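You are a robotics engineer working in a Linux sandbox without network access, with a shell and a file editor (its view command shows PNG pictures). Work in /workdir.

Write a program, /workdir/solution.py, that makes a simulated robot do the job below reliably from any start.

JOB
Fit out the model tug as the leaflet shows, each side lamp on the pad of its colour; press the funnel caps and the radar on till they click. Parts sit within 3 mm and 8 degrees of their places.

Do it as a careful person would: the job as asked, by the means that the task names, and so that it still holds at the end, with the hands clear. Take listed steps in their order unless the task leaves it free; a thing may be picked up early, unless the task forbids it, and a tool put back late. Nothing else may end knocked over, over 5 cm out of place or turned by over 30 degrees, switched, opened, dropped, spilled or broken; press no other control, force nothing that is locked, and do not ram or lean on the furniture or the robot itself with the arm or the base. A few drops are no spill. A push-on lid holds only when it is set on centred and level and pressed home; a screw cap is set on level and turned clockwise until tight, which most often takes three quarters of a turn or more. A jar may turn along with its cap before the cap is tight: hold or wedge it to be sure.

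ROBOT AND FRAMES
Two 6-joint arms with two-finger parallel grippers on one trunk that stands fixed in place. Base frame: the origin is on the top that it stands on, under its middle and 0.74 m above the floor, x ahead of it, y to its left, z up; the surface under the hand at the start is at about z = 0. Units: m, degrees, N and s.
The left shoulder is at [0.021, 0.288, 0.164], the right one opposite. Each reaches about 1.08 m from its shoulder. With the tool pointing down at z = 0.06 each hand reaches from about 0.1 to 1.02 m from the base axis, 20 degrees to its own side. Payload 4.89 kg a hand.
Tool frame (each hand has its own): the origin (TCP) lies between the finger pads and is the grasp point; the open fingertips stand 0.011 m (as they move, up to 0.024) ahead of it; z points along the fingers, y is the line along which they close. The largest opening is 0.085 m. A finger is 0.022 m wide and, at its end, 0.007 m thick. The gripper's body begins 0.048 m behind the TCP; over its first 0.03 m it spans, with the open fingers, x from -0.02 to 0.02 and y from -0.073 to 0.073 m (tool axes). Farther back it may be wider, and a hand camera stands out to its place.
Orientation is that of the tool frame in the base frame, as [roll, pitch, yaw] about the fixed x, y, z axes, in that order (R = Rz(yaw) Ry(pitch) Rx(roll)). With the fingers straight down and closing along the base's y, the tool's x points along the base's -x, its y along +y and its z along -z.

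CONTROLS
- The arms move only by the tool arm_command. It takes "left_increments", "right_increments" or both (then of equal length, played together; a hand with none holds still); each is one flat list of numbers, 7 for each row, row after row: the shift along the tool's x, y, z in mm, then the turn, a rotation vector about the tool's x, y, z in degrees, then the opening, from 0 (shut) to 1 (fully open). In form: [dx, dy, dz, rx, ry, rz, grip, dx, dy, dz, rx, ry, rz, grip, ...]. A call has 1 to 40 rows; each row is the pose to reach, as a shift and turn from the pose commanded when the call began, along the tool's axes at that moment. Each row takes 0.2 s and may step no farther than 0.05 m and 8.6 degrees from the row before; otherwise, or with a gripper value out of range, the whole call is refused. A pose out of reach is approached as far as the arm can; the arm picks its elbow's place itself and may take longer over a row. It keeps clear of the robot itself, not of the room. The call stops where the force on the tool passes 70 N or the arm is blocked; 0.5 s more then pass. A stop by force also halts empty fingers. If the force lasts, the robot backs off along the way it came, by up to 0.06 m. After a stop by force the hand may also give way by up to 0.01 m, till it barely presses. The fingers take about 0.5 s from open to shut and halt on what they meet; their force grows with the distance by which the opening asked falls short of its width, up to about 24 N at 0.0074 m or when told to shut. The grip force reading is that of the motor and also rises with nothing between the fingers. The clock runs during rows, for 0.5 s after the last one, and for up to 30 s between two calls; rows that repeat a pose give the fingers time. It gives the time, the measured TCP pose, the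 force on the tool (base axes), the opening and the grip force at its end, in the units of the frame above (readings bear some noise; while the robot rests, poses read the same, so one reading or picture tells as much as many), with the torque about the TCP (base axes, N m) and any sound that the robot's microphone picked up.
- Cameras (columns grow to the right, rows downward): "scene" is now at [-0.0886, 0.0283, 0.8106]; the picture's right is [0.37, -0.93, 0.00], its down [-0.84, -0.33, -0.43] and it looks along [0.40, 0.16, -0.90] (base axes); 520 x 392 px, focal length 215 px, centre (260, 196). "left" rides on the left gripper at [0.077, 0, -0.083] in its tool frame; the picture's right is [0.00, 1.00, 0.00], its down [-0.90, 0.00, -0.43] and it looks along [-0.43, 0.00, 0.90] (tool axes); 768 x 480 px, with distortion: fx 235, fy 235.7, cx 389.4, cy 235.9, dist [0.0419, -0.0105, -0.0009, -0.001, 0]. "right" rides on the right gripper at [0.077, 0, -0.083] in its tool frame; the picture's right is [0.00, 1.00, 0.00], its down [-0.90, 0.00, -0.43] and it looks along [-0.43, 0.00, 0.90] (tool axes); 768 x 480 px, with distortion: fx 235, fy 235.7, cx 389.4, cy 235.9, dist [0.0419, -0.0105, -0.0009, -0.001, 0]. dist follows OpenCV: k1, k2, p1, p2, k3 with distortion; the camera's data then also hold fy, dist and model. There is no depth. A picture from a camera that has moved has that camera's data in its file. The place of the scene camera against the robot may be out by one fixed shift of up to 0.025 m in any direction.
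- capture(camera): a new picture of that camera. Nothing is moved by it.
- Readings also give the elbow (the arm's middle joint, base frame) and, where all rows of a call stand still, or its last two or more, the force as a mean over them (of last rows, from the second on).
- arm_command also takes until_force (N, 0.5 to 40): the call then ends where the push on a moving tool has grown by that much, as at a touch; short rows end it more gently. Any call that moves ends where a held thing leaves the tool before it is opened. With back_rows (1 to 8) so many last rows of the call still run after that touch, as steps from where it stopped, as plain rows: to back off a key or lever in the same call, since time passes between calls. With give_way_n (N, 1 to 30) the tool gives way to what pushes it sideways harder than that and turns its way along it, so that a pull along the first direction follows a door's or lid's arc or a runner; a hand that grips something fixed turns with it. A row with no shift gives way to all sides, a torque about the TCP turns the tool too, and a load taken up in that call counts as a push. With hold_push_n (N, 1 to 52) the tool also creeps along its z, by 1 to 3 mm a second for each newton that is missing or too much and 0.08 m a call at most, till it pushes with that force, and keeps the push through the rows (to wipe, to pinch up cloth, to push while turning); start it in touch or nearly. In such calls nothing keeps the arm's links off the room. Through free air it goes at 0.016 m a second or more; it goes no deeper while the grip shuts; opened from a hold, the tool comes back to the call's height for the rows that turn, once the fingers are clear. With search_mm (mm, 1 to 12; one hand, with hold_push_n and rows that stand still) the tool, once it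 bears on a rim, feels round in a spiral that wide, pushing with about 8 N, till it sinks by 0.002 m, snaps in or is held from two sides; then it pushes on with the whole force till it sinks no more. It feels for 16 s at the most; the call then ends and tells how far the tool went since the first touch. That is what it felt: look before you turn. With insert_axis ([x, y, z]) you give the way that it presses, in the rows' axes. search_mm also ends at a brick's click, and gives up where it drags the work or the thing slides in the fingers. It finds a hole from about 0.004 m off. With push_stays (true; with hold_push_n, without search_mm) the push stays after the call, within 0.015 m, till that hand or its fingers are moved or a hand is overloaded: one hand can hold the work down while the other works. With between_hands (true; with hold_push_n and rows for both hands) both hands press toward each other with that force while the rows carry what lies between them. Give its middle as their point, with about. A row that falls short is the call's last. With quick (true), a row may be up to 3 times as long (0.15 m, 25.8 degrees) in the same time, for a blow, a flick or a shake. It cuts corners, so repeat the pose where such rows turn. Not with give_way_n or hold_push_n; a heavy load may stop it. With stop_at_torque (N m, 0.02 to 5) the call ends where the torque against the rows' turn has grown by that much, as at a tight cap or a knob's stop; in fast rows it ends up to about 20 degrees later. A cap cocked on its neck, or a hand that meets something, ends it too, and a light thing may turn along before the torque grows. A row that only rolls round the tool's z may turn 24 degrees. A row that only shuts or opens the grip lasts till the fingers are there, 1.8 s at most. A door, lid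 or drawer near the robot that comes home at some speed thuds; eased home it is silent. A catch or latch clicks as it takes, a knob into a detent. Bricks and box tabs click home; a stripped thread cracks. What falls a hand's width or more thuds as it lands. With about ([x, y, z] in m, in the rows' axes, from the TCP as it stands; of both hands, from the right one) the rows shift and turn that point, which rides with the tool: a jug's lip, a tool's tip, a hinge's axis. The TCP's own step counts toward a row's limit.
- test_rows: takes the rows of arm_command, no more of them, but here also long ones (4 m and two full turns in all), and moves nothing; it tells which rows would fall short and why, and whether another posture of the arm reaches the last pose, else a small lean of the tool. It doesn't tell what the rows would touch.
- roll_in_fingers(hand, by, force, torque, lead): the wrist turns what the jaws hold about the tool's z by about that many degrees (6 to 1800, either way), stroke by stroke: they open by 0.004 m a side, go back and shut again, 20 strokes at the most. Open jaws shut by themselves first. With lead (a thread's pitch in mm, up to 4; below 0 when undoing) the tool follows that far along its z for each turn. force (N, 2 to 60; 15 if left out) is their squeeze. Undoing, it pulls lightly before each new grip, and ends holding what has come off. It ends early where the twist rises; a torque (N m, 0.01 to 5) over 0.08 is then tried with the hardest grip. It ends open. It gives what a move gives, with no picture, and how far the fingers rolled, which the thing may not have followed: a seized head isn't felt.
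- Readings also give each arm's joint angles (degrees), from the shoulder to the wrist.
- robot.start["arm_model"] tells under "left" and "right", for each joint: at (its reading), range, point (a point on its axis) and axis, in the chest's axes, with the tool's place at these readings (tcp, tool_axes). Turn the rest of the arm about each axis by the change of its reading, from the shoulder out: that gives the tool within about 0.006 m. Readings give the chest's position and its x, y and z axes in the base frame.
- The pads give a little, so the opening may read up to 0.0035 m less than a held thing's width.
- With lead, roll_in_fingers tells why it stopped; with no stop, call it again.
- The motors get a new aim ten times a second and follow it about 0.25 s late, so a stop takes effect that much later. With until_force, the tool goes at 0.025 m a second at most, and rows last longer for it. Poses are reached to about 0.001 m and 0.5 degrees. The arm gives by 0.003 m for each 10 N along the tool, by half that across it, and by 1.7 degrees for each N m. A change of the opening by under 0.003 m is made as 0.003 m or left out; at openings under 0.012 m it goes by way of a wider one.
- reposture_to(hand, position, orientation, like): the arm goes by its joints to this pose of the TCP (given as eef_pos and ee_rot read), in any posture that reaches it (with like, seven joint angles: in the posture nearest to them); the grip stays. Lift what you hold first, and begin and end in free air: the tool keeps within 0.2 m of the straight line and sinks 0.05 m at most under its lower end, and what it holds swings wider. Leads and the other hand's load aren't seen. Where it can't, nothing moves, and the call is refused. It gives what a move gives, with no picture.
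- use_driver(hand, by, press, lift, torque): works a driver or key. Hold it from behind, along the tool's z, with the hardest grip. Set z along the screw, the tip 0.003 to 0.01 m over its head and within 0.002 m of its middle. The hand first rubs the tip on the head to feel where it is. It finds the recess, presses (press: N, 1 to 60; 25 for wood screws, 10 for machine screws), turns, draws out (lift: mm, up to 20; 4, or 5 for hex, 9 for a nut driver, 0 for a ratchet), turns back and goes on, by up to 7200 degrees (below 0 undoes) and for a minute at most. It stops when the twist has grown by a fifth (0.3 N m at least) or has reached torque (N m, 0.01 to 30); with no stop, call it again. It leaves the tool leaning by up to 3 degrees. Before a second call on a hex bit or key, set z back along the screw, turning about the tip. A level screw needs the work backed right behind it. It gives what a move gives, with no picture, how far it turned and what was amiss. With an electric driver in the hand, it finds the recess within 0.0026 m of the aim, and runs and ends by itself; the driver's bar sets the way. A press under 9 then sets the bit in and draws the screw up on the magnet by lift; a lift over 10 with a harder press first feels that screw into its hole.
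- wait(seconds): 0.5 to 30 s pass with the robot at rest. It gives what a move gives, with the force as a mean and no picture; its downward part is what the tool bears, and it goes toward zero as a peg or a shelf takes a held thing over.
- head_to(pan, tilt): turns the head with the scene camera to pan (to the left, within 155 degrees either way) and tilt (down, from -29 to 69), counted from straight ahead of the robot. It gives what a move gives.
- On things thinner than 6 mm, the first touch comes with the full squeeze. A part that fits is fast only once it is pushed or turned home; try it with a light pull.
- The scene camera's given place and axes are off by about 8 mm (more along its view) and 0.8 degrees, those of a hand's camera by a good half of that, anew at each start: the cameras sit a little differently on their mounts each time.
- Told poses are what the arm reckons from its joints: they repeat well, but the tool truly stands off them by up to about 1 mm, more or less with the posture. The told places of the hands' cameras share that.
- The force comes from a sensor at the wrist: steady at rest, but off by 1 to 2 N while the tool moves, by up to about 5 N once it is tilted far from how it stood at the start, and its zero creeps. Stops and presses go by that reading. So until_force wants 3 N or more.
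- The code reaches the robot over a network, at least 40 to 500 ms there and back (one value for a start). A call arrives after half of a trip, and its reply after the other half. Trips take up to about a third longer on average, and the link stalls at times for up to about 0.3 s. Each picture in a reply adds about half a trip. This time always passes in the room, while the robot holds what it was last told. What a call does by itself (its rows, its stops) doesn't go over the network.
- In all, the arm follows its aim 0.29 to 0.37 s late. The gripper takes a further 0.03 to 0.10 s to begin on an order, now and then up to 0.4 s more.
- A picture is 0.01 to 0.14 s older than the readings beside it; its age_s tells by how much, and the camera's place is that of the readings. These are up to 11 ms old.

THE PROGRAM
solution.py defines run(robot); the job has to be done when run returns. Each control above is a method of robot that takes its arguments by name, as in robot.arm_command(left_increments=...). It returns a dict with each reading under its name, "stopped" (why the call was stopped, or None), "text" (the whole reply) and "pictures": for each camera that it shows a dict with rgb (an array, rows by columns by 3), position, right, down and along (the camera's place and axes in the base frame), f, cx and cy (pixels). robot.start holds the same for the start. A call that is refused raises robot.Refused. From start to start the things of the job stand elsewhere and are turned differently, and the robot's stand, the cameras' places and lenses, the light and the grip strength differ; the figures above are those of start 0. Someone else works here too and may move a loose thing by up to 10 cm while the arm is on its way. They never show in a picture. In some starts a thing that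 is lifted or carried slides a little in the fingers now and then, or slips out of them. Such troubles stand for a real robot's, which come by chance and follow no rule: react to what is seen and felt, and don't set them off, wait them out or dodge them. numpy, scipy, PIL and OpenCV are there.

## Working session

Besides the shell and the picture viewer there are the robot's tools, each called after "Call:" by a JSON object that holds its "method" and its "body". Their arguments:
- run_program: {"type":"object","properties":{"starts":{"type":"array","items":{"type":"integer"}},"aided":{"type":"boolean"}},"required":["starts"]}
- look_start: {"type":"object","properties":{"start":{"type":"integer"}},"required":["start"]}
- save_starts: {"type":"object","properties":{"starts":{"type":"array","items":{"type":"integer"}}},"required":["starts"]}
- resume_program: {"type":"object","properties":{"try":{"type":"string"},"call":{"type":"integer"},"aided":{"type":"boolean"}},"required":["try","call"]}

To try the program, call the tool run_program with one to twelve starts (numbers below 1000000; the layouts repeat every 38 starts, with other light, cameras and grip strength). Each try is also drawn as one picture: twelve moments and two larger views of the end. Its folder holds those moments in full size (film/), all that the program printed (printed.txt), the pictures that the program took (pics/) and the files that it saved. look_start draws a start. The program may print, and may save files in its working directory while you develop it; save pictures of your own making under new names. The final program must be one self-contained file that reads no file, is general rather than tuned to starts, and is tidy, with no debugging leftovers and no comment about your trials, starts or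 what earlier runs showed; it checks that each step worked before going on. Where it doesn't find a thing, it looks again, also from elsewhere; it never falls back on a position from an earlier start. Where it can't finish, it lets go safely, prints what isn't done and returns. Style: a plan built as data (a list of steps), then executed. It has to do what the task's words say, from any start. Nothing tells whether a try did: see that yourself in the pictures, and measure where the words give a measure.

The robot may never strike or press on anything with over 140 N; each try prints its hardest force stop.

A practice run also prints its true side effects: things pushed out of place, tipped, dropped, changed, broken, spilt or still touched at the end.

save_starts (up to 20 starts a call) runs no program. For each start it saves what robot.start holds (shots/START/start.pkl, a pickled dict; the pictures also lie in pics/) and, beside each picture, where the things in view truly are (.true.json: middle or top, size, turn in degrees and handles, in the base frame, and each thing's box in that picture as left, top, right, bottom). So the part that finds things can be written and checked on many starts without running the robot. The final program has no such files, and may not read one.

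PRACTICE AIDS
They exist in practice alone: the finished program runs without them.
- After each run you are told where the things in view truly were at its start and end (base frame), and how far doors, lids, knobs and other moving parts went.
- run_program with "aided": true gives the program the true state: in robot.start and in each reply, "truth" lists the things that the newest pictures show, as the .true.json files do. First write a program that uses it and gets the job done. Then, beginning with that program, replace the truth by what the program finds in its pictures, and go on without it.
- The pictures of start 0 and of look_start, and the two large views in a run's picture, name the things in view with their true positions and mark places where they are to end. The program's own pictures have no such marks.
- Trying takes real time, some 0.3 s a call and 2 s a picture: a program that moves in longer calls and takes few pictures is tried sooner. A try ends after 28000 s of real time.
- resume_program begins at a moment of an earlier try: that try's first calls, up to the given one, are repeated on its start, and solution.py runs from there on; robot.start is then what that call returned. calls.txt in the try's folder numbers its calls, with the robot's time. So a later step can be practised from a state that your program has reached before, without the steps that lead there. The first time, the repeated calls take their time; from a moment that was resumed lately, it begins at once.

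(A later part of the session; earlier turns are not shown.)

Call:
{"method": "run_program", "body": {"starts": [302,303,304,305,306,307,308,309,310,311,312,313]}}

```text
start 302: the program ran to its end; ended at 1350 s after 663 calls; force stops 0; side effects: none; picture: runs/028_start302/film.png
truly, at the start (base frame, m): tug hull middle [0.265, 0.105, 0.046], turned -90.0 degrees; deckhouse middle [0.22, 0.421, 0.027], turned -104.0 degrees; wheelhouse middle [0.352, 0.508, 0.024], turned -14.0 degrees; funnel middle [0.105, -0.024, 0.024], turned 6.0 degrees; funnel middle [0.252, -0.279, 0.032], turned -176.0 degrees; wheelhouse roof middle [0.446, 0.211, 0.019], turned 127.0 degrees; mast middle [0.468, -0.127, 0.039], turned 160.0 degrees; searchlight middle [0.376, -0.257, 0.021], turned -137.0 degrees; red side lamp middle [0.357, -0.028, 0.018], turned 21.0 degrees; green side lamp middle [0.429, -0.196, 0.018], turned 39.0 degrees; towing winch middle [0.442, 0.35, 0.024], turned -93.0 degrees; work boat middle [0.356, 0.382, 0.017], turned 133.0 degrees; capstan middle [0.254, -0.223, 0.021], turned 178.0 degrees; bollard middle [0.459, 0.107, 0.018], turned -169.0 degrees; bollard middle [0.49, -0.027, 0.007], turned 113.0 degrees; bollard middle [0.376, -0.061, 0.018], turned -156.0 degrees
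truly, at the end (base frame, m): tug hull middle [0.265, 0.105, 0.046], turned -90.0 degrees; deckhouse middle [0.265, 0.083, 0.093], turned -90.0 degrees; wheelhouse middle [0.265, 0.054, 0.121], turned -90.0 degrees; funnel middle [0.25, 0.121, 0.126], turned 3.0 degrees; funnel middle [0.28, 0.121, 0.126], turned -152.0 degrees; wheelhouse roof middle [0.265, 0.053, 0.143], turned -90.0 degrees; mast middle [0.265, 0.074, 0.175], turned 92.0 degrees; searchlight middle [0.265, 0.033, 0.157], turned -90.0 degrees; red side lamp middle [0.286, 0.055, 0.154], turned 39.0 degrees; green side lamp middle [0.244, 0.054, 0.154], turned 79.0 degrees; towing winch middle [0.265, 0.171, 0.09], turned 91.0 degrees; work boat middle [0.265, 0.217, 0.083], turned 90.0 degrees; capstan middle [0.265, -0.035, 0.087], turned 167.0 degrees; bollard middle [0.243, 0.253, 0.084], turned -150.0 degrees; bollard middle [0.238, -0.003, 0.084], turned 45.0 degrees; bollard middle [0.287, 0.253, 0.084], turned -164.0 degrees
bollard: the bollard lies otherwise than it seemed
deckhouse: the arm fell short
deckhouse: the arm fell short
The tug is fitted out.

start 303: the program ran to its end; ended at 1375 s after 694 calls; force stops 0; side effects: none; picture: runs/028_start303/film.png
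truly, at the start (base frame, m): tug hull middle [0.265, -0.045, 0.046], turned -90.0 degrees; deckhouse middle [0.186, 0.293, 0.026], turned 149.0 degrees; wheelhouse middle [0.251, 0.173, 0.027], turned 3.0 degrees; funnel middle [0.159, -0.249, 0.011], turned 90.0 degrees; wheelhouse roof middle [0.397, 0.069, 0.019], turned 149.0 degrees; mast middle [0.457, -0.277, 0.039], turned 35.0 degrees; searchlight middle [0.49, -0.412, 0.007], turned 89.0 degrees; red side lamp middle [0.383, -0.131, 0.018], turned 63.0 degrees; green side lamp middle [0.504, -0.344, 0.01], turned -160.0 degrees; towing winch middle [0.394, 0.152, 0.024], turned 8.0 degrees; work boat middle [0.328, 0.342, 0.017], turned 175.0 degrees; bollard middle [0.384, -0.373, 0.018], turned 174.0 degrees; bollard middle [0.404, -0.033, 0.018], turned -82.0 degrees; bollard middle [0.294, -0.332, 0.018], turned -163.0 degrees; bollard middle [0.474, -0.033, 0.018], turned -128.0 degrees; funnel cap middle [0.409, -0.444, 0.012], turned -2.0 degrees
truly, at the end (base frame, m): tug hull middle [0.265, -0.045, 0.046], turned -90.0 degrees; deckhouse middle [0.265, -0.067, 0.093], turned -90.0 degrees; wheelhouse middle [0.265, -0.096, 0.121], turned -90.0 degrees; funnel middle [0.28, -0.028, 0.126], turned 66.0 degrees; funnel middle [0.25, -0.028, 0.126], turned -115.0 degrees; wheelhouse roof middle [0.264, -0.097, 0.143], turned -90.0 degrees; mast middle [0.265, -0.077, 0.175], turned 127.0 degrees; searchlight middle [0.264, -0.117, 0.157], turned -89.0 degrees; red side lamp middle [0.285, -0.096, 0.154], turned 51.0 degrees; green side lamp middle [0.243, -0.096, 0.154], turned -173.0 degrees; towing winch middle [0.265, 0.021, 0.09], turned 90.0 degrees; work boat middle [0.265, 0.067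, 0.083], turned 90.0 degrees; capstan middle [0.265, -0.185, 0.087], turned 132.0 degrees; bollard middle [0.287, 0.103, 0.084], turned -109.0 degrees; bollard middle [0.292, -0.153, 0.084], turned -83.0 degrees; bollard middle [0.243, 0.103, 0.084], turned -65.0 degrees
wheelhouse: the part slipped out of the fingers
The tug is fitted out.

start 304: the program ran to its end; ended at 1257 s after 650 calls; force stops 0; side effects: none; picture: runs/028_start304/film.png
truly, at the start (base frame, m): tug hull middle [0.265, 0.105, 0.046], turned -90.0 degrees; wheelhouse middle [0.42, 0.4, 0.027], turned 121.0 degrees; wheelhouse roof middle [0.33, 0.349, 0.019], turned -90.0 degrees; mast middle [0.426, -0.08, 0.039], turned 93.0 degrees; red side lamp middle [0.34, 0.041, 0.018], turned 175.0 degrees; green side lamp middle [0.339, -0.195, 0.018], turned 112.0 degrees; towing winch middle [0.461, 0.249, 0.024], turned -68.0 degrees; work boat middle [0.44, 0.322, 0.017], turned 76.0 degrees; capstan middle [0.28, -0.236, 0.021], turned -153.0 degrees; bollard middle [0.492, 0.117, 0.007], turned -71.0 degrees; bollard middle [0.487, -0.085, 0.01], turned 88.0 degrees; bollard middle [0.426, -0.042, 0.018], turned -16.0 degrees; bollard middle [0.391, -0.075, 0.018], turned -32.0 degrees; funnel cap middle [0.344, -0.276, 0.016], turned 116.0 degrees; radar middle [0.407, 0.101, 0.016], turned 130.0 degrees; tug leaflet middle [0.61, 0.09, 0.133], turned -91.0 degrees
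truly, at the end (base frame, m): tug hull middle [0.265, 0.105, 0.046], turned -90.0 degrees; deckhouse middle [0.265, 0.083, 0.093], turned -90.0 degrees; wheelhouse middle [0.265, 0.054, 0.121], turned -89.0 degrees; funnel middle [0.25, 0.121, 0.126], turned 12.0 degrees; funnel middle [0.28, 0.121, 0.126], turned 64.0 degrees; wheelhouse roof middle [0.265, 0.053, 0.143], turned -88.0 degrees; mast middle [0.264, 0.073, 0.175], turned 44.0 degrees; searchlight middle [0.266, 0.033, 0.157], turned -89.0 degrees; red side lamp middle [0.286, 0.055, 0.154], turned -164.0 degrees; green side lamp middle [0.244, 0.053, 0.154], turned 154.0 degrees; towing winch middle [0.265, 0.171, 0.09], turned -90.0 degrees; work boat middle [0.265, 0.217, 0.083], turned 90.0 degrees; capstan middle [0.265, -0.035, 0.087], turned -153.0 degrees; bollard middle [0.238, -0.003, 0.084], turned -134.0 degrees; bollard middle [0.287, 0.253, 0.084], turned 160.0 degrees; bollard middle [0.292, -0.003, 0.084], turned -45.0 degrees
radar: the fingers did not close on the radar as they should
The tug is fitted out.

start 305: the program ran to its end; ended at 1076 s after 543 calls; force stops 0; side effects: none; picture: runs/028_start305/film.png
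truly, at the start (base frame, m): tug hull middle [0.2, 0.065, 0.046], turned 105.0 degrees; deckhouse middle [0.203, 0.357, 0.027], turned 63.0 degrees; wheelhouse middle [0.477, 0.37, 0.023], turned 63.0 degrees; funnel middle [0.205, -0.216, 0.032], turned -165.0 degrees; funnel middle [0.344, -0.392, 0.032], turned 96.0 degrees; wheelhouse roof middle [0.432, 0.178, 0.019], turned 8.0 degrees; mast middle [0.388, -0.293, 0.039], turned -163.0 degrees; searchlight middle [0.398, -0.385, 0.021], turned -39.0 degrees; red side lamp middle [0.338, -0.142, 0.018], turned 50.0 degrees; green side lamp middle [0.453, -0.084, 0.018], turned -1.0 degrees; towing winch middle [0.361, 0.362, 0.024], turned -17.0 degrees; work boat middle [0.43, 0.289, 0.017], turned 74.0 degrees; capstan middle [0.209, -0.394, 0.021], turned 176.0 degrees; bollard middle [0.319, -0.251, 0.018], turned -165.0 degrees; bollard middle [0.404, -0.257, 0.018], turned -8.0 degrees; bollard middle [0.368, -0.18, 0.018], turned -66.0 degrees
truly, at the end (base frame, m): tug hull middle [0.2, 0.065, 0.046], turned 105.0 degrees; deckhouse middle [0.195, 0.086, 0.093], turned 105.0 degrees; wheelhouse middle [0.187, 0.115, 0.121], turned 105.0 degrees; funnel middle [0.219, 0.053, 0.126], turned -160.0 degrees; funnel middle [0.19, 0.046, 0.126], turned -176.0 degrees; wheelhouse roof middle [0.188, 0.115, 0.143], turned 106.0 degrees; mast middle [0.193, 0.096, 0.175], turned -57.0 degrees; searchlight middle [0.182, 0.134, 0.157], turned 104.0 degrees; red side lamp middle [0.167, 0.108, 0.154], turned 49.0 degrees; towing winch middle [0.217, 0.001, 0.09], turned 105.0 degrees; work boat middle [0.229, -0.043, 0.083], turned 105.0 degrees; capstan middle [0.164, 0.2, 0.087], turned 144.0 degrees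; bollard middle [0.259, -0.072, 0.084], turned -135.0 degrees; bollard middle [0.217, -0.083, 0.084], turned -13.0 degrees; bollard middle [0.147, 0.163, 0.084], turned -157.0 degrees; funnel cap middle [0.219, 0.053, 0.15], turned 66.0 degrees
The tug is fitted out.

start 306: the program ran to its end; ended at 1268 s after 551 calls; force stops 0; side effects: none; picture: runs/028_start306/film.png
truly, at the start (base frame, m): tug hull middle [0.265, 0.055, 0.046], turned -90.0 degrees; deckhouse middle [0.229, 0.418, 0.027], turned 71.0 degrees; wheelhouse middle [0.321, 0.285, 0.027], turned -131.0 degrees; funnel middle [0.09, -0.102, 0.024], turned 148.0 degrees; funnel middle [0.491, -0.353, 0.011], turned -140.0 degrees; wheelhouse roof middle [0.421, 0.201, 0.019], turned 29.0 degrees; mast middle [0.463, -0.138, 0.039], turned -140.0 degrees; searchlight middle [0.279, -0.316, 0.021], turned -24.0 degrees; red side lamp middle [0.294, -0.257, 0.018], turned 121.0 degrees; green side lamp middle [0.406, -0.084, 0.018], turned -8.0 degrees; towing winch middle [0.327, 0.456, 0.022], turned 15.0 degrees; work boat middle [0.455, 0.305, 0.017], turned -95.0 degrees; capstan middle [0.224, -0.31, 0.021], turned 85.0 degrees; bollard middle [0.368, 0.071, 0.018], turned 77.0 degrees; bollard middle [0.371, -0.041, 0.018], turned -16.0 degrees; bollard middle [0.371, -0.138, 0.018], turned 162.0 degrees
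truly, at the end (base frame, m): tug hull middle [0.265, 0.055, 0.046], turned -90.0 degrees; deckhouse middle [0.265, 0.033, 0.093], turned -90.0 degrees; wheelhouse middle [0.265, 0.003, 0.121], turned -90.0 degrees; funnel middle [0.28, 0.071, 0.126], turned 138.0 degrees; funnel middle [0.25, 0.071, 0.126], turned 116.0 degrees; wheelhouse roof middle [0.265, 0.002, 0.143], turned -91.0 degrees; mast middle [0.266, 0.022, 0.175], turned -70.0 degrees; searchlight middle [0.265, -0.018, 0.157], turned -90.0 degrees; red side lamp middle [0.286, 0.003, 0.154], turned 130.0 degrees; green side lamp middle [0.244, 0.004, 0.154], turned -48.0 degrees; towing winch middle [0.265, 0.121, 0.09], turned -90.0 degrees; work boat middle [0.265, 0.167, 0.083], turned -90.0 degrees; capstan middle [0.265, -0.085, 0.087], turned 47.0 degrees; bollard middle [0.238, -0.053, 0.084], turned 102.0 degrees; bollard middle [0.292, -0.053, 0.084], turned 2.0 degrees; bollard middle [0.243, 0.203, 0.084], turned -168.0 degrees
The tug is fitted out.

start 307: the program ran to its end; ended at 1419 s after 662 calls; force stops 0; side effects: none; picture: runs/028_start307/film.png
truly, at the start (base frame, m): tug hull middle [0.207, 0.023, 0.044], turned -121.0 degrees; deckhouse middle [0.231, 0.432, 0.027], turned -171.0 degrees; wheelhouse middle [0.215, 0.246, 0.027], turned -174.0 degrees; funnel middle [0.227, -0.177, 0.032], turned -90.0 degrees; funnel middle [0.265, -0.289, 0.032], turned 169.0 degrees; wheelhouse roof middle [0.432, 0.197, 0.019], turned 155.0 degrees; mast middle [0.42, -0.26, 0.039], turned 146.0 degrees; searchlight middle [0.262, -0.333, 0.021], turned -25.0 degrees; red side lamp middle [0.472, -0.263, 0.018], turned 177.0 degrees; green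 side lamp middle [0.462, -0.081, 0.018], turned 100.0 degrees; towing winch middle [0.339, 0.44, 0.024], turned -19.0 degrees; work boat middle [0.436, 0.454, 0.015], turned -26.0 degrees; bollard middle [0.373, -0.109, 0.018], turned -156.0 degrees; bollard middle [0.371, 0.058, 0.018], turned -68.0 degrees; bollard middle [0.461, -0.231, 0.018], turned -4.0 degrees; bollard middle [0.451, 0.089, 0.018], turned 150.0 degrees
truly, at the end (base frame, m): tug hull middle [0.207, 0.023, 0.044], turned -121.0 degrees; deckhouse middle [0.193, 0.004, 0.091], turned -121.0 degrees; funnel middle [0.223, 0.029, 0.125], turned -75.0 degrees; funnel middle [0.198, 0.045, 0.124], turned -172.0 degrees; wheelhouse roof middle [0.175, -0.021, 0.14], turned -122.0 degrees; mast middle [0.184, -0.004, 0.173], turned 75.0 degrees; searchlight middle [0.163, -0.039, 0.154], turned -121.0 degrees; red side lamp middle [0.192, -0.032, 0.152], turned -152.0 degrees; green side lamp middle [0.157, -0.009, 0.15], turned 91.0 degrees; towing winch middle [0.238, 0.08, 0.09], turned -121.0 degrees; work boat middle [0.262, 0.119, 0.085], turned -121.0 degrees; capstan middle [0.132, -0.097, 0.081], turned 165.0 degrees; bollard middle [0.262, 0.162, 0.086], turned -129.0 degrees; bollard middle [0.172, -0.083, 0.081], turned -73.0 degrees; bollard middle [0.299, 0.139, 0.088], turned -20.0 degrees; bollard middle [0.126, -0.055, 0.078], turned 164.0 degrees
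funnel cap: the funnel cap has shifted in the fingers
radar: the part slipped out of the fingers
The tug is fitted out.

start 308: the program ran to its end; ended at 1219 s after 653 calls; force stops 0; side effects: none; picture: runs/028_start308/film.png
truly, at the start (base frame, m): tug hull middle [0.265, 0.055, 0.046], turned -90.0 degrees; deckhouse middle [0.189, 0.318, 0.026], turned 10.0 degrees; wheelhouse middle [0.444, 0.238, 0.027], turned 127.0 degrees; funnel middle [0.127, -0.018, 0.024], turned 17.0 degrees; funnel middle [0.476, -0.365, 0.011], turned 4.0 degrees; wheelhouse roof middle [0.453, 0.45, 0.018], turned 135.0 degrees; mast middle [0.404, 0.099, 0.039], turned -128.0 degrees; searchlight middle [0.382, -0.343, 0.013], turned -13.0 degrees; red side lamp middle [0.342, -0.133, 0.018], turned 47.0 degrees; green side lamp middle [0.329, -0.238, 0.018], turned -12.0 degrees; towing winch middle [0.222, 0.401, 0.024], turned 68.0 degrees; work boat middle [0.354, 0.191, 0.017], turned 161.0 degrees; capstan middle [0.33, -0.349, 0.01], turned -144.0 degrees; bollard middle [0.362, -0.08, 0.018], turned 69.0 degrees; bollard middle [0.448, -0.035, 0.018], turned 56.0 degrees; bollard middle [0.486, -0.296, 0.007], turned 72.0 degrees
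truly, at the end (base frame, m): tug hull middle [0.265, 0.055, 0.046], turned -90.0 degrees; deckhouse middle [0.265, 0.033, 0.093], turned -90.0 degrees; wheelhouse middle [0.265, 0.003, 0.121], turned -90.0 degrees; funnel middle [0.28, 0.071, 0.126], turned 52.0 degrees; funnel middle [0.25, 0.071, 0.126], turned -167.0 degrees; wheelhouse roof middle [0.265, 0.003, 0.143], turned -90.0 degrees; mast middle [0.266, 0.023, 0.175], turned -171.0 degrees; searchlight middle [0.265, -0.017, 0.157], turned -90.0 degrees; red side lamp middle [0.287, 0.004, 0.154], turned 118.0 degrees; green side lamp middle [0.245, 0.004, 0.154], turned 32.0 degrees; towing winch middle [0.265, 0.121, 0.09], turned -90.0 degrees; work boat middle [0.265, 0.167, 0.083], turned -90.0 degrees; capstan middle [0.265, -0.085, 0.087], turned -41.0 degrees; bollard middle [0.243, 0.203, 0.084], turned 94.0 degrees; bollard middle [0.292, -0.053, 0.084], turned 68.0 degrees; bollard middle [0.238, -0.053, 0.084], turned -52.0 degrees
bollard: the part slipped out of the fingers
funnel: the funnel lies otherwise than it seemed
The tug is fitted out.

start 309: the program ran to its end; ended at 1113 s after 594 calls; force stops 0; side effects: none; picture: runs/028_start309/film.png
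truly, at the start (base frame, m): tug hull middle [0.265, 0.055, 0.046], turned -90.0 degrees; deckhouse middle [0.314, 0.333, 0.027], turned -86.0 degrees; wheelhouse middle [0.459, 0.264, 0.027], turned 13.0 degrees; funnel middle [0.211, -0.153, 0.032], turned 107.0 degrees; funnel middle [0.3, -0.378, 0.011], turned 0.0 degrees; wheelhouse roof middle [0.432, 0.338, 0.019], turned 179.0 degrees; mast middle [0.345, 0.067, 0.039], turned -115.0 degrees; searchlight middle [0.339, -0.346, 0.013], turned -65.0 degrees; red side lamp middle [0.465, -0.124, 0.018], turned -21.0 degrees; green side lamp middle [0.506, -0.246, 0.01], turned -30.0 degrees; towing winch middle [0.487, 0.458, 0.02], turned -145.0 degrees; work boat middle [0.378, 0.193, 0.017], turned -29.0 degrees; capstan middle [0.436, -0.33, 0.021], turned 105.0 degrees; bollard middle [0.37, -0.297, 0.018], turned -1.0 degrees; bollard middle [0.439, -0.04, 0.018], turned 16.0 degrees; bollard middle [0.494, -0.304, 0.007], turned -89.0 degrees
truly, at the end (base frame, m): tug hull middle [0.265, 0.055, 0.046], turned -90.0 degrees; deckhouse middle [0.265, 0.033, 0.093], turned -90.0 degrees; wheelhouse middle [0.265, 0.003, 0.121], turned -89.0 degrees; funnel middle [0.28, 0.071, 0.126], turned 140.0 degrees; funnel middle [0.25, 0.07, 0.126], turned 164.0 degrees; wheelhouse roof middle [0.265, 0.003, 0.143], turned -89.0 degrees; mast middle [0.265, 0.023, 0.175], turned -41.0 degrees; searchlight middle [0.265, -0.017, 0.157], turned -89.0 degrees; red side lamp middle [0.286, 0.005, 0.154], turned 33.0 degrees; green side lamp middle [0.244, 0.004, 0.154], turned 56.0 degrees; towing winch middle [0.265, 0.121, 0.09], turned 90.0 degrees; work boat middle [0.265, 0.167, 0.083], turned -90.0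 degrees; capstan middle [0.265, -0.085, 0.087], turned 127.0 degrees; bollard middle [0.287, 0.203, 0.084], turned 95.0 degrees; bollard middle [0.292, -0.053, 0.084], turned 35.0 degrees; bollard middle [0.238, -0.053, 0.084], turned -165.0 degrees
The tug is fitted out.

start 310: the program ran to its end; ended at 1198 s after 598 calls; force stops 0; side effects: none; picture: runs/028_start310/film.png
truly, at the start (base frame, m): tug hull middle [0.209, 0.042, 0.044], turned 123.0 degrees; deckhouse middle [0.21, 0.322, 0.027], turned -163.0 degrees; wheelhouse middle [0.225, 0.458, 0.024], turned 177.0 degrees; funnel middle [0.227, -0.177, 0.032], turned -90.0 degrees; funnel middle [0.196, -0.233, 0.032], turned -145.0 degrees; wheelhouse roof middle [0.417, 0.205, 0.019], turned -179.0 degrees; mast middle [0.387, 0.128, 0.039], turned -103.0 degrees; red side lamp middle [0.484, 0.033, 0.01], turned -58.0 degrees; green side lamp middle [0.447, -0.304, 0.018], turned -157.0 degrees; towing winch middle [0.348, 0.424, 0.024], turned 4.0 degrees; work boat middle [0.453, 0.34, 0.017], turned -114.0 degrees; capstan middle [0.388, -0.325, 0.021], turned 163.0 degrees; bollard middle [0.492, -0.139, 0.007], turned -89.0 degrees; bollard middle [0.38, -0.192, 0.018], turned -174.0 degrees; bollard middle [0.458, 0.134, 0.018], turned 176.0 degrees; funnel cap middle [0.295, -0.344, 0.012], turned 45.0 degrees
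truly, at the end (base frame, m): tug hull middle [0.209, 0.042, 0.044], turned 123.0 degrees; deckhouse middle [0.194, 0.061, 0.091], turned 123.0 degrees; funnel middle [0.226, 0.037, 0.125], turned -70.0 degrees; funnel middle [0.201, 0.02, 0.124], turned -141.0 degrees; wheelhouse roof middle [0.176, 0.086, 0.14], turned 123.0 degrees; mast middle [0.186, 0.069, 0.173], turned -132.0 degrees; searchlight middle [0.165, 0.102, 0.154], turned 123.0 degrees; red side lamp middle [0.158, 0.073, 0.151], turned 165.0 degrees; towing winch middle [0.244, -0.013, 0.09], turned 123.0 degrees; work boat middle [0.269, -0.051, 0.085], turned -57.0 degrees; capstan middle [0.13, 0.159, 0.082], turned -135.0 degrees; bollard middle [0.27, -0.094, 0.085], turned -161.0 degrees; bollard middle [0.17, 0.147, 0.081], turned 31.0 degrees; bollard middle [0.307, -0.069, 0.087], turned -151.0 degrees; bollard middle [0.125, 0.118, 0.079], turned -167.0 degrees; funnel cap middle [0.225, 0.037, 0.15], turned -13.0 degrees
The tug is fitted out.

start 311: the program ran to its end; ended at 963 s after 533 calls; force stops 0; side effects: none; picture: runs/028_start311/film.png
truly, at the start (base frame, m): tug hull middle [0.268, -0.031, 0.046], turned -91.0 degrees; deckhouse middle [0.21, 0.355, 0.027], turned 91.0 degrees; wheelhouse middle [0.402, 0.125, 0.027], turned -87.0 degrees; funnel middle [0.141, -0.132, 0.024], turned 34.0 degrees; funnel middle [0.259, -0.304, 0.032], turned 74.0 degrees; wheelhouse roof middle [0.349, 0.287, 0.019], turned -52.0 degrees; mast middle [0.386, -0.009, 0.039], turned 83.0 degrees; searchlight middle [0.266, -0.416, 0.021], turned 30.0 degrees; red side lamp middle [0.447, -0.28, 0.018], turned -28.0 degrees; green side lamp middle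 [0.48, -0.209, 0.01], turned 98.0 degrees; towing winch middle [0.442, 0.365, 0.021], turned 88.0 degrees; work boat middle [0.465, 0.218, 0.017], turned 146.0 degrees; capstan middle [0.394, -0.413, 0.021], turned -25.0 degrees; bollard middle [0.314, -0.268, 0.018], turned -16.0 degrees; bollard middle [0.405, -0.309, 0.018], turned -44.0 degrees; bollard middle [0.425, -0.367, 0.018], turned -63.0 degrees
truly, at the end (base frame, m): tug hull middle [0.268, -0.031, 0.046], turned -91.0 degrees; deckhouse middle [0.268, -0.054, 0.093], turned -92.0 degrees; wheelhouse middle [0.266, -0.083, 0.121], turned -92.0 degrees; funnel middle [0.254, -0.015, 0.126], turned 0.0 degrees; funnel middle [0.284, -0.016, 0.126], turned 114.0 degrees; wheelhouse roof middle [0.266, -0.084, 0.143], turned -92.0 degrees; mast middle [0.267, -0.064, 0.175], turned 142.0 degrees; searchlight middle [0.266, -0.103, 0.157], turned -93.0 degrees; red side lamp middle [0.288, -0.084, 0.154], turned -12.0 degrees; green side lamp middle [0.245, -0.082, 0.154], turned 71.0 degrees; towing winch middle [0.27, 0.034, 0.09], turned 88.0 degrees; work boat middle [0.271, 0.08, 0.083], turned 89.0 degrees; capstan middle [0.265, -0.171, 0.087], turned 6.0 degrees; bollard middle [0.293, -0.14, 0.084], turned 3.0 degrees; bollard middle [0.25, 0.117, 0.084], turned 22.0 degrees; bollard middle [0.294, 0.116, 0.084], turned 3.0 degrees
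The tug is fitted out.

start 312: the program ran to its end; ended at 1276 s after 609 calls; force stops 0; side effects: none; picture: runs/028_start312/film.png
truly, at the start (base frame, m): tug hull middle [0.275, 0.05, 0.046], turned -91.0 degrees; deckhouse middle [0.237, 0.297, 0.027], turned 150.0 degrees; wheelhouse middle [0.26, 0.411, 0.027], turned -118.0 degrees; funnel middle [0.177, -0.098, 0.024], turned -21.0 degrees; funnel middle [0.305, -0.368, 0.011], turned 177.0 degrees; wheelhouse roof middle [0.375, 0.348, 0.019], turned 95.0 degrees; mast middle [0.373, -0.286, 0.039], turned -102.0 degrees; searchlight middle [0.461, -0.323, 0.021], turned 145.0 degrees; red side lamp middle [0.355, -0.192, 0.018], turned 103.0 degrees; green side lamp middle [0.427, -0.144, 0.018], turned 154.0 degrees; towing winch middle [0.41, 0.266, 0.024], turned 45.0 degrees; work boat middle [0.408, 0.163, 0.017], turned -59.0 degrees; capstan middle [0.22, -0.356, 0.01], turned 27.0 degrees; bollard middle [0.484, 0.067, 0.018], turned -161.0 degrees; bollard middle [0.435, 0.039, 0.018], turned -93.0 degrees; bollard middle [0.475, -0.035, 0.018], turned -100.0 degrees
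truly, at the end (base frame, m): tug hull middle [0.275, 0.049, 0.046], turned -91.0 degrees; deckhouse middle [0.274, 0.027, 0.093], turned -91.0 degrees; wheelhouse middle [0.274, -0.002, 0.121], turned -91.0 degrees; funnel middle [0.29, 0.065, 0.126], turned 46.0 degrees; funnel middle [0.26, 0.066, 0.126], turned -3.0 degrees; wheelhouse roof middle [0.274, -0.003, 0.143], turned -91.0 degrees; mast middle [0.275, 0.017, 0.175], turned -143.0 degrees; searchlight middle [0.274, -0.023, 0.157], turned -92.0 degrees; red side lamp middle [0.296, -0.002, 0.154], turned 164.0 degrees; green side lamp middle [0.253, -0.002, 0.154], turned -175.0 degrees; towing winch middle [0.276, 0.115, 0.09], turned -91.0 degrees; work boat middle [0.277, 0.161, 0.083], turned -91.0 degrees; capstan middle [0.272, -0.091, 0.087], turned 23.0 degrees; bollard middle [0.246, -0.058, 0.084], turned -134.0 degrees; bollard middle [0.3, -0.059, 0.084], turned -81.0 degrees; bollard middle [0.255, 0.198, 0.084], turned -73.0 degrees
winch: the winch does not show where it was
roof: the part slipped out of the fingers
The tug is fitted out.

start 313: the program ran to its end; ended at 1556 s after 863 calls; force stops 0; side effects: none; picture: runs/028_start313/film.png
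truly, at the start (base frame, m): tug hull middle [0.215, 0.055, 0.046], turned -90.0 degrees; deckhouse middle [0.285, 0.303, 0.027], turned 164.0 degrees; wheelhouse middle [0.274, 0.451, 0.026], turned -49.0 degrees; funnel middle [0.108, -0.081, 0.024], turned 172.0 degrees; funnel middle [0.214, -0.192, 0.032], turned 132.0 degrees; wheelhouse roof middle [0.387, 0.144, 0.019], turned 11.0 degrees; mast middle [0.437, -0.008, 0.031], turned 90.0 degrees; searchlight middle [0.201, -0.147, 0.021], turned -40.0 degrees; red side lamp middle [0.383, -0.063, 0.018], turned -2.0 degrees; green side lamp middle [0.324, -0.237, 0.018], turned -6.0 degrees; towing winch middle [0.371, 0.452, 0.023], turned -126.0 degrees; work boat middle [0.404, 0.26, 0.017], turned 121.0 degrees; capstan middle [0.119, -0.229, 0.01], turned 88.0 degrees; bollard middle [0.299, 0.109, 0.018], turned 61.0 degrees; bollard middle [0.294, -0.146, 0.018], turned 18.0 degrees; bollard middle [0.311, -0.064, 0.018], turned -131.0 degrees
truly, at the end (base frame, m): tug hull middle [0.214, 0.054, 0.046], turned -89.0 degrees; deckhouse middle [0.285, 0.303, 0.027], turned 164.0 degrees; wheelhouse middle [0.274, 0.451, 0.026], turned -49.0 degrees; funnel middle [0.108, -0.081, 0.024], turned 172.0 degrees; funnel middle [0.214, -0.192, 0.032], turned 132.0 degrees; wheelhouse roof middle [0.387, 0.144, 0.019], turned 11.0 degrees; mast middle [0.437, -0.008, 0.031], turned 90.0 degrees; searchlight middle [0.201, -0.147, 0.021], turned -40.0 degrees; red side lamp middle [0.383, -0.063, 0.018], turned -2.0 degrees; towing winch middle [0.371, 0.452, 0.022], turned -126.0 degrees; work boat middle [0.404, 0.26, 0.017], turned 121.0 degrees; capstan middle [0.326, -0.145, 0.021], turned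 -67.0 degrees; bollard middle [0.188, -0.054, 0.084], turned 102.0 degrees; bollard middle [0.19, 0.202, 0.084], turned 55.0 degrees; bollard middle [0.243, -0.053, 0.084], turned -106.0 degrees; bollard middle [0.234, 0.203, 0.084], turned 162.0 degrees
capstan: the part slipped out of the fingers
capstan: the capstan has shifted in the fingers
capstan: the capstan does not go onto its peg
capstan: the capstan has shifted in the fingers
capstan: the capstan has shifted in the fingers
capstan: the capstan has shifted in the fingers
capstan: the capstan has shifted in the fingers
capstan: the capstan has shifted in the fingers
capstan: the fingers did not close on the capstan as they should
capstan: the fingers did not close on the capstan as they should
capstan: the fingers did not close on the capstan as they should
capstan: the capstan has shifted in the fingers
capstan: the capstan has shifted in the fingers
capstan: the fingers did not close on the capstan as they should
capstan: the capstan has shifted in the fingers
capstan: the fingers did not close on the capstan as they should
capstan: the fingers did not close on the capstan as they should
capstan: the capstan has shifted in the fingers
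capstan: the capstan has shifted in the fingers
capstan: the fingers did not close on the capstan as they should
capstan: the capstan has shifted in the fingers
capstan: the capstan has shifted in the fingers
capstan: the capstan has shifted in the fingers
capstan: the capstan has shifted in the fingers
capstan: the capstan has shifted in the fingers
Not done: capstan, work boat, winch, deckhouse, funnel, funnel, wheelhouse, funnel cap, funnel cap, roof, searchlight, green lamp, red lamp, mast, radar
```

View /workdir/runs/028_start313/film.png

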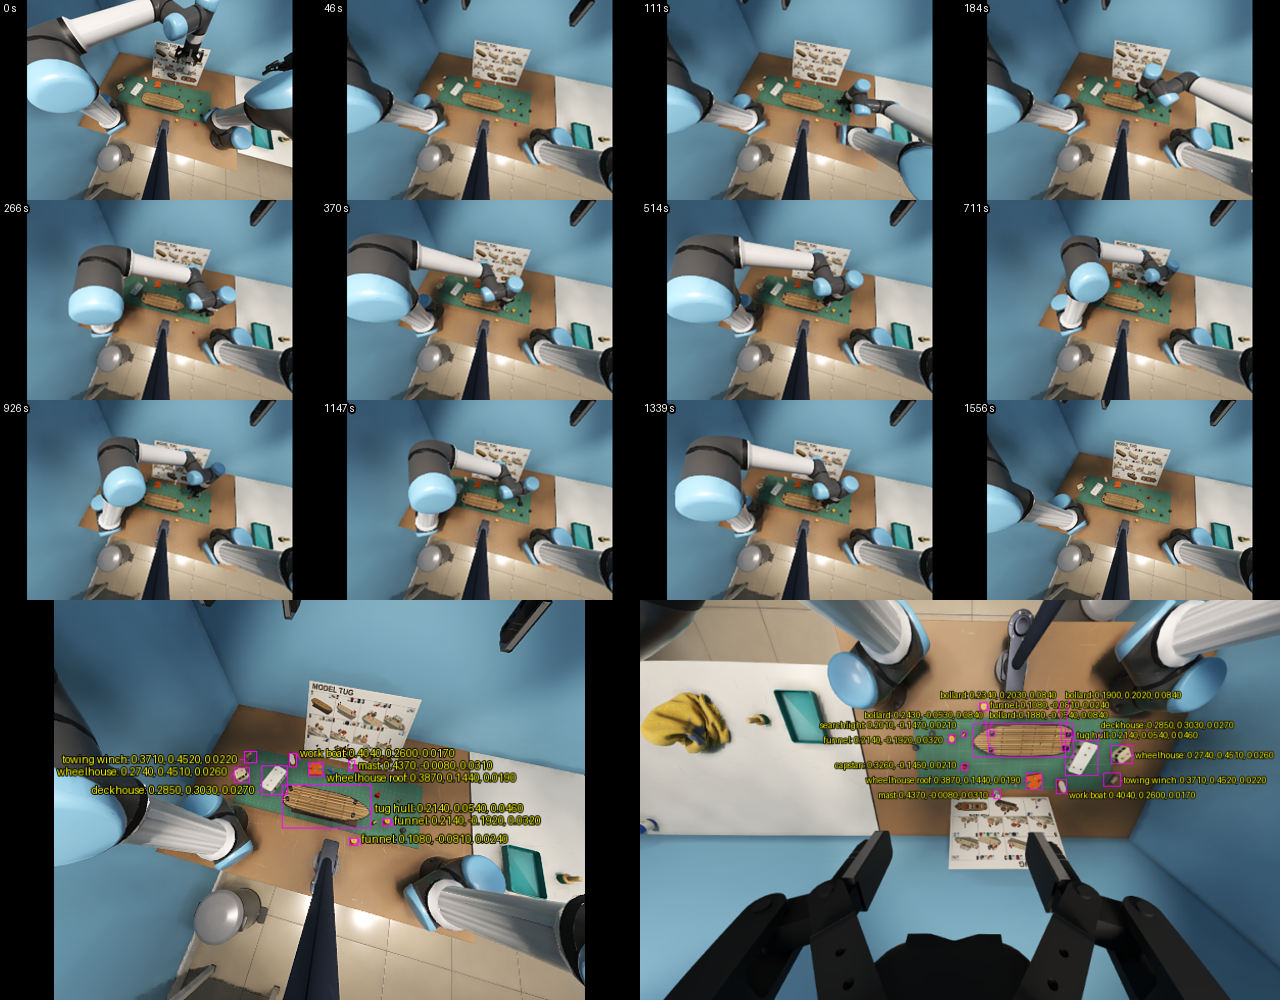

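```bash
cd /workdir; ls runs/028_start313; ls runs/028_start313/pics | wc -l; sed -n 110,260p runs/028_start313/calls.txt | cut -c1-150
```

```text
calls.txt
film
film.png
pics
printed.txt
solution.py
522
110 201.9 s arm_command
111 205.2 s arm_command
112 206.3 s arm_command
113 208.2 s arm_command
114 208.3 s capture
115 215.0 s arm_command
116 215.0 s capture
117 219.0 s arm_command
118 219.0 s capture
119 224.0 s arm_command
120 228.7 s arm_command
121 229.6 s arm_command
122 229.7 s capture
123 238.0 s arm_command
124 240.1 s arm_command
125 241.2 s arm_command
126 242.7 s arm_command
127 247.6 s arm_command
128 252.3 s arm_command
129 253.6 s arm_command
130 253.6 s capture
131 256.8 s arm_command
132 258.1 s arm_command
133 259.4 s arm_command
134 259.4 s capture
135 261.4 s arm_command
136 263.3 s arm_command
137 264.4 s arm_command
138 265.7 s arm_command
139 267.6 s arm_command
140 269.9 s arm_command
141 269.9 s capture
142 273.7 s arm_command
143 273.7 s capture
144 277.5 s arm_command
145 277.6 s capture
146 280.6 s arm_command
147 285.4 s arm_command
148 288.5 s arm_command
149 288.6 s capture
150 291.6 s arm_command
151 292.9 s arm_command
152 294.1 s arm_command
153 294.2 s capture
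154 296.1 s arm_command
155 299.3 s arm_command
156 299.3 s capture
157 300.8 s arm_command
158 303.2 s arm_command
159 303.3 s capture
160 306.3 s arm_command
161 308.3 s arm_command
162 309.6 s arm_command
163 311.4 s arm_command
164 314.1 s arm_command
165 314.2 s capture
166 316.3 s arm_command
167 316.4 s capture
168 320.4 s arm_command
169 320.4 s capture
170 324.3 s arm_command
171 328.1 s arm_command
172 328.1 s capture
173 329.3 s arm_command
174 329.4 s capture
175 330.6 s arm_command
176 330.6 s capture
177 331.9 s arm_command
178 334.8 s arm_command
179 335.8 s arm_command
180 337.1 s arm_command
181 337.2 s capture
182 339.1 s arm_command
183 341.4 s arm_command
184 341.4 s capture
185 343.6 s arm_command
186 343.6 s capture
187 345.2 s arm_command
188 347.3 s arm_command
189 348.4 s arm_command
190 348.4 s capture
191 350.0 s arm_command
192 352.3 s arm_command
193 369.6 s arm_command
194 370.6 s arm_command
195 370.7 s capture
196 372.2 s arm_command
197 373.3 s arm_command
198 374.4 s arm_command
199 376.4 s arm_command
200 393.6 s arm_command
201 394.7 s arm_command
202 395.8 s arm_command
203 396.9 s arm_command
204 398.6 s arm_command
205 401.0 s arm_command
206 401.0 s capture
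207 404.0 s arm_command
208 406.1 s arm_command
209 407.4 s arm_command
210 409.3 s arm_command
211 412.2 s arm_command
212 412.2 s capture
213 414.8 s arm_command
214 414.8 s capture
215 419.4 s arm_command
216 419.5 s capture
217 423.7 s arm_command
218 427.4 s arm_command
219 427.5 s capture
220 428.7 s arm_command
221 428.8 s capture
222 430.0 s arm_command
223 430.0 s capture
224 433.0 s arm_command
225 434.1 s arm_command
226 435.4 s arm_command
227 435.4 s capture
228 437.4 s arm_command
229 440.1 s arm_command
230 440.1 s capture
231 442.0 s arm_command
232 442.0 s capture
233 443.4 s arm_command
234 444.5 s arm_command
235 448.8 s arm_command
236 449.9 s arm_command
237 449.9 s capture
238 451.4 s arm_command
239 453.1 s arm_command
240 455.9 s arm_command
241 456.0 s capture
242 458.8 s arm_command
243 462.3 s arm_command
244 463.6 s arm_command
245 465.5 s arm_command
246 467.4 s arm_command
247 467.4 s capture
248 471.2 s arm_command
249 471.3 s capture
250 476.1 s arm_command
251 479.8 s arm_command
252 479.8 s capture
253 483.1 s arm_command
254 487.9 s arm_command
255 489.2 s arm_command
256 489.2 s capture
257 490.5 s arm_command
258 490.5 s capture
259 493.6 s arm_command
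260 494.8 s arm_command
```

```bash
cd /workdir; ls runs/028_start313/pics | sort -n | sed -n 1,8p; cat > tmp/q3.py <<'E'
import glob,os,sys,cv2,numpy as np
d='/workdir/runs/'+sys.argv[1]
caps=[int(l.split()[0]) for l in open(d+'/calls.txt') if 'capture' in l]
files=sorted((f for f in glob.glob(d+'/pics/*.png') if '/000_' not in f),key=lambda f:int(os.path.basename(f).split('_')[0]))
m=dict(zip(caps,files)); ims=[]
for n in map(int,sys.argv[2:]):
    im=cv2.imread(m[n])[150:370,279:499]; im=cv2.resize(im,None,fx=2.1,fy=2.1,interpolation=cv2.INTER_CUBIC); cv2.putText(im,str(n),(5,20),0,.7,(0,255,255),2); ims.append(im)
while len(ims)%4: ims.append(0*ims[0])
cv2.imwrite('/workdir/tmp/o.png',np.vstack([np.hstack(ims[i:i+4]) for i in range(0,len(ims),4)]))
E
python3 tmp/q3.py 028_start313 130 134 141 149 153 156 159 165 172 176 181 184 186 190 195 206
```

```text
000_left.json
000_left.png
000_right.json
000_right.png
000_scene.json
000_scene.png
005_right.json
005_right.png
```

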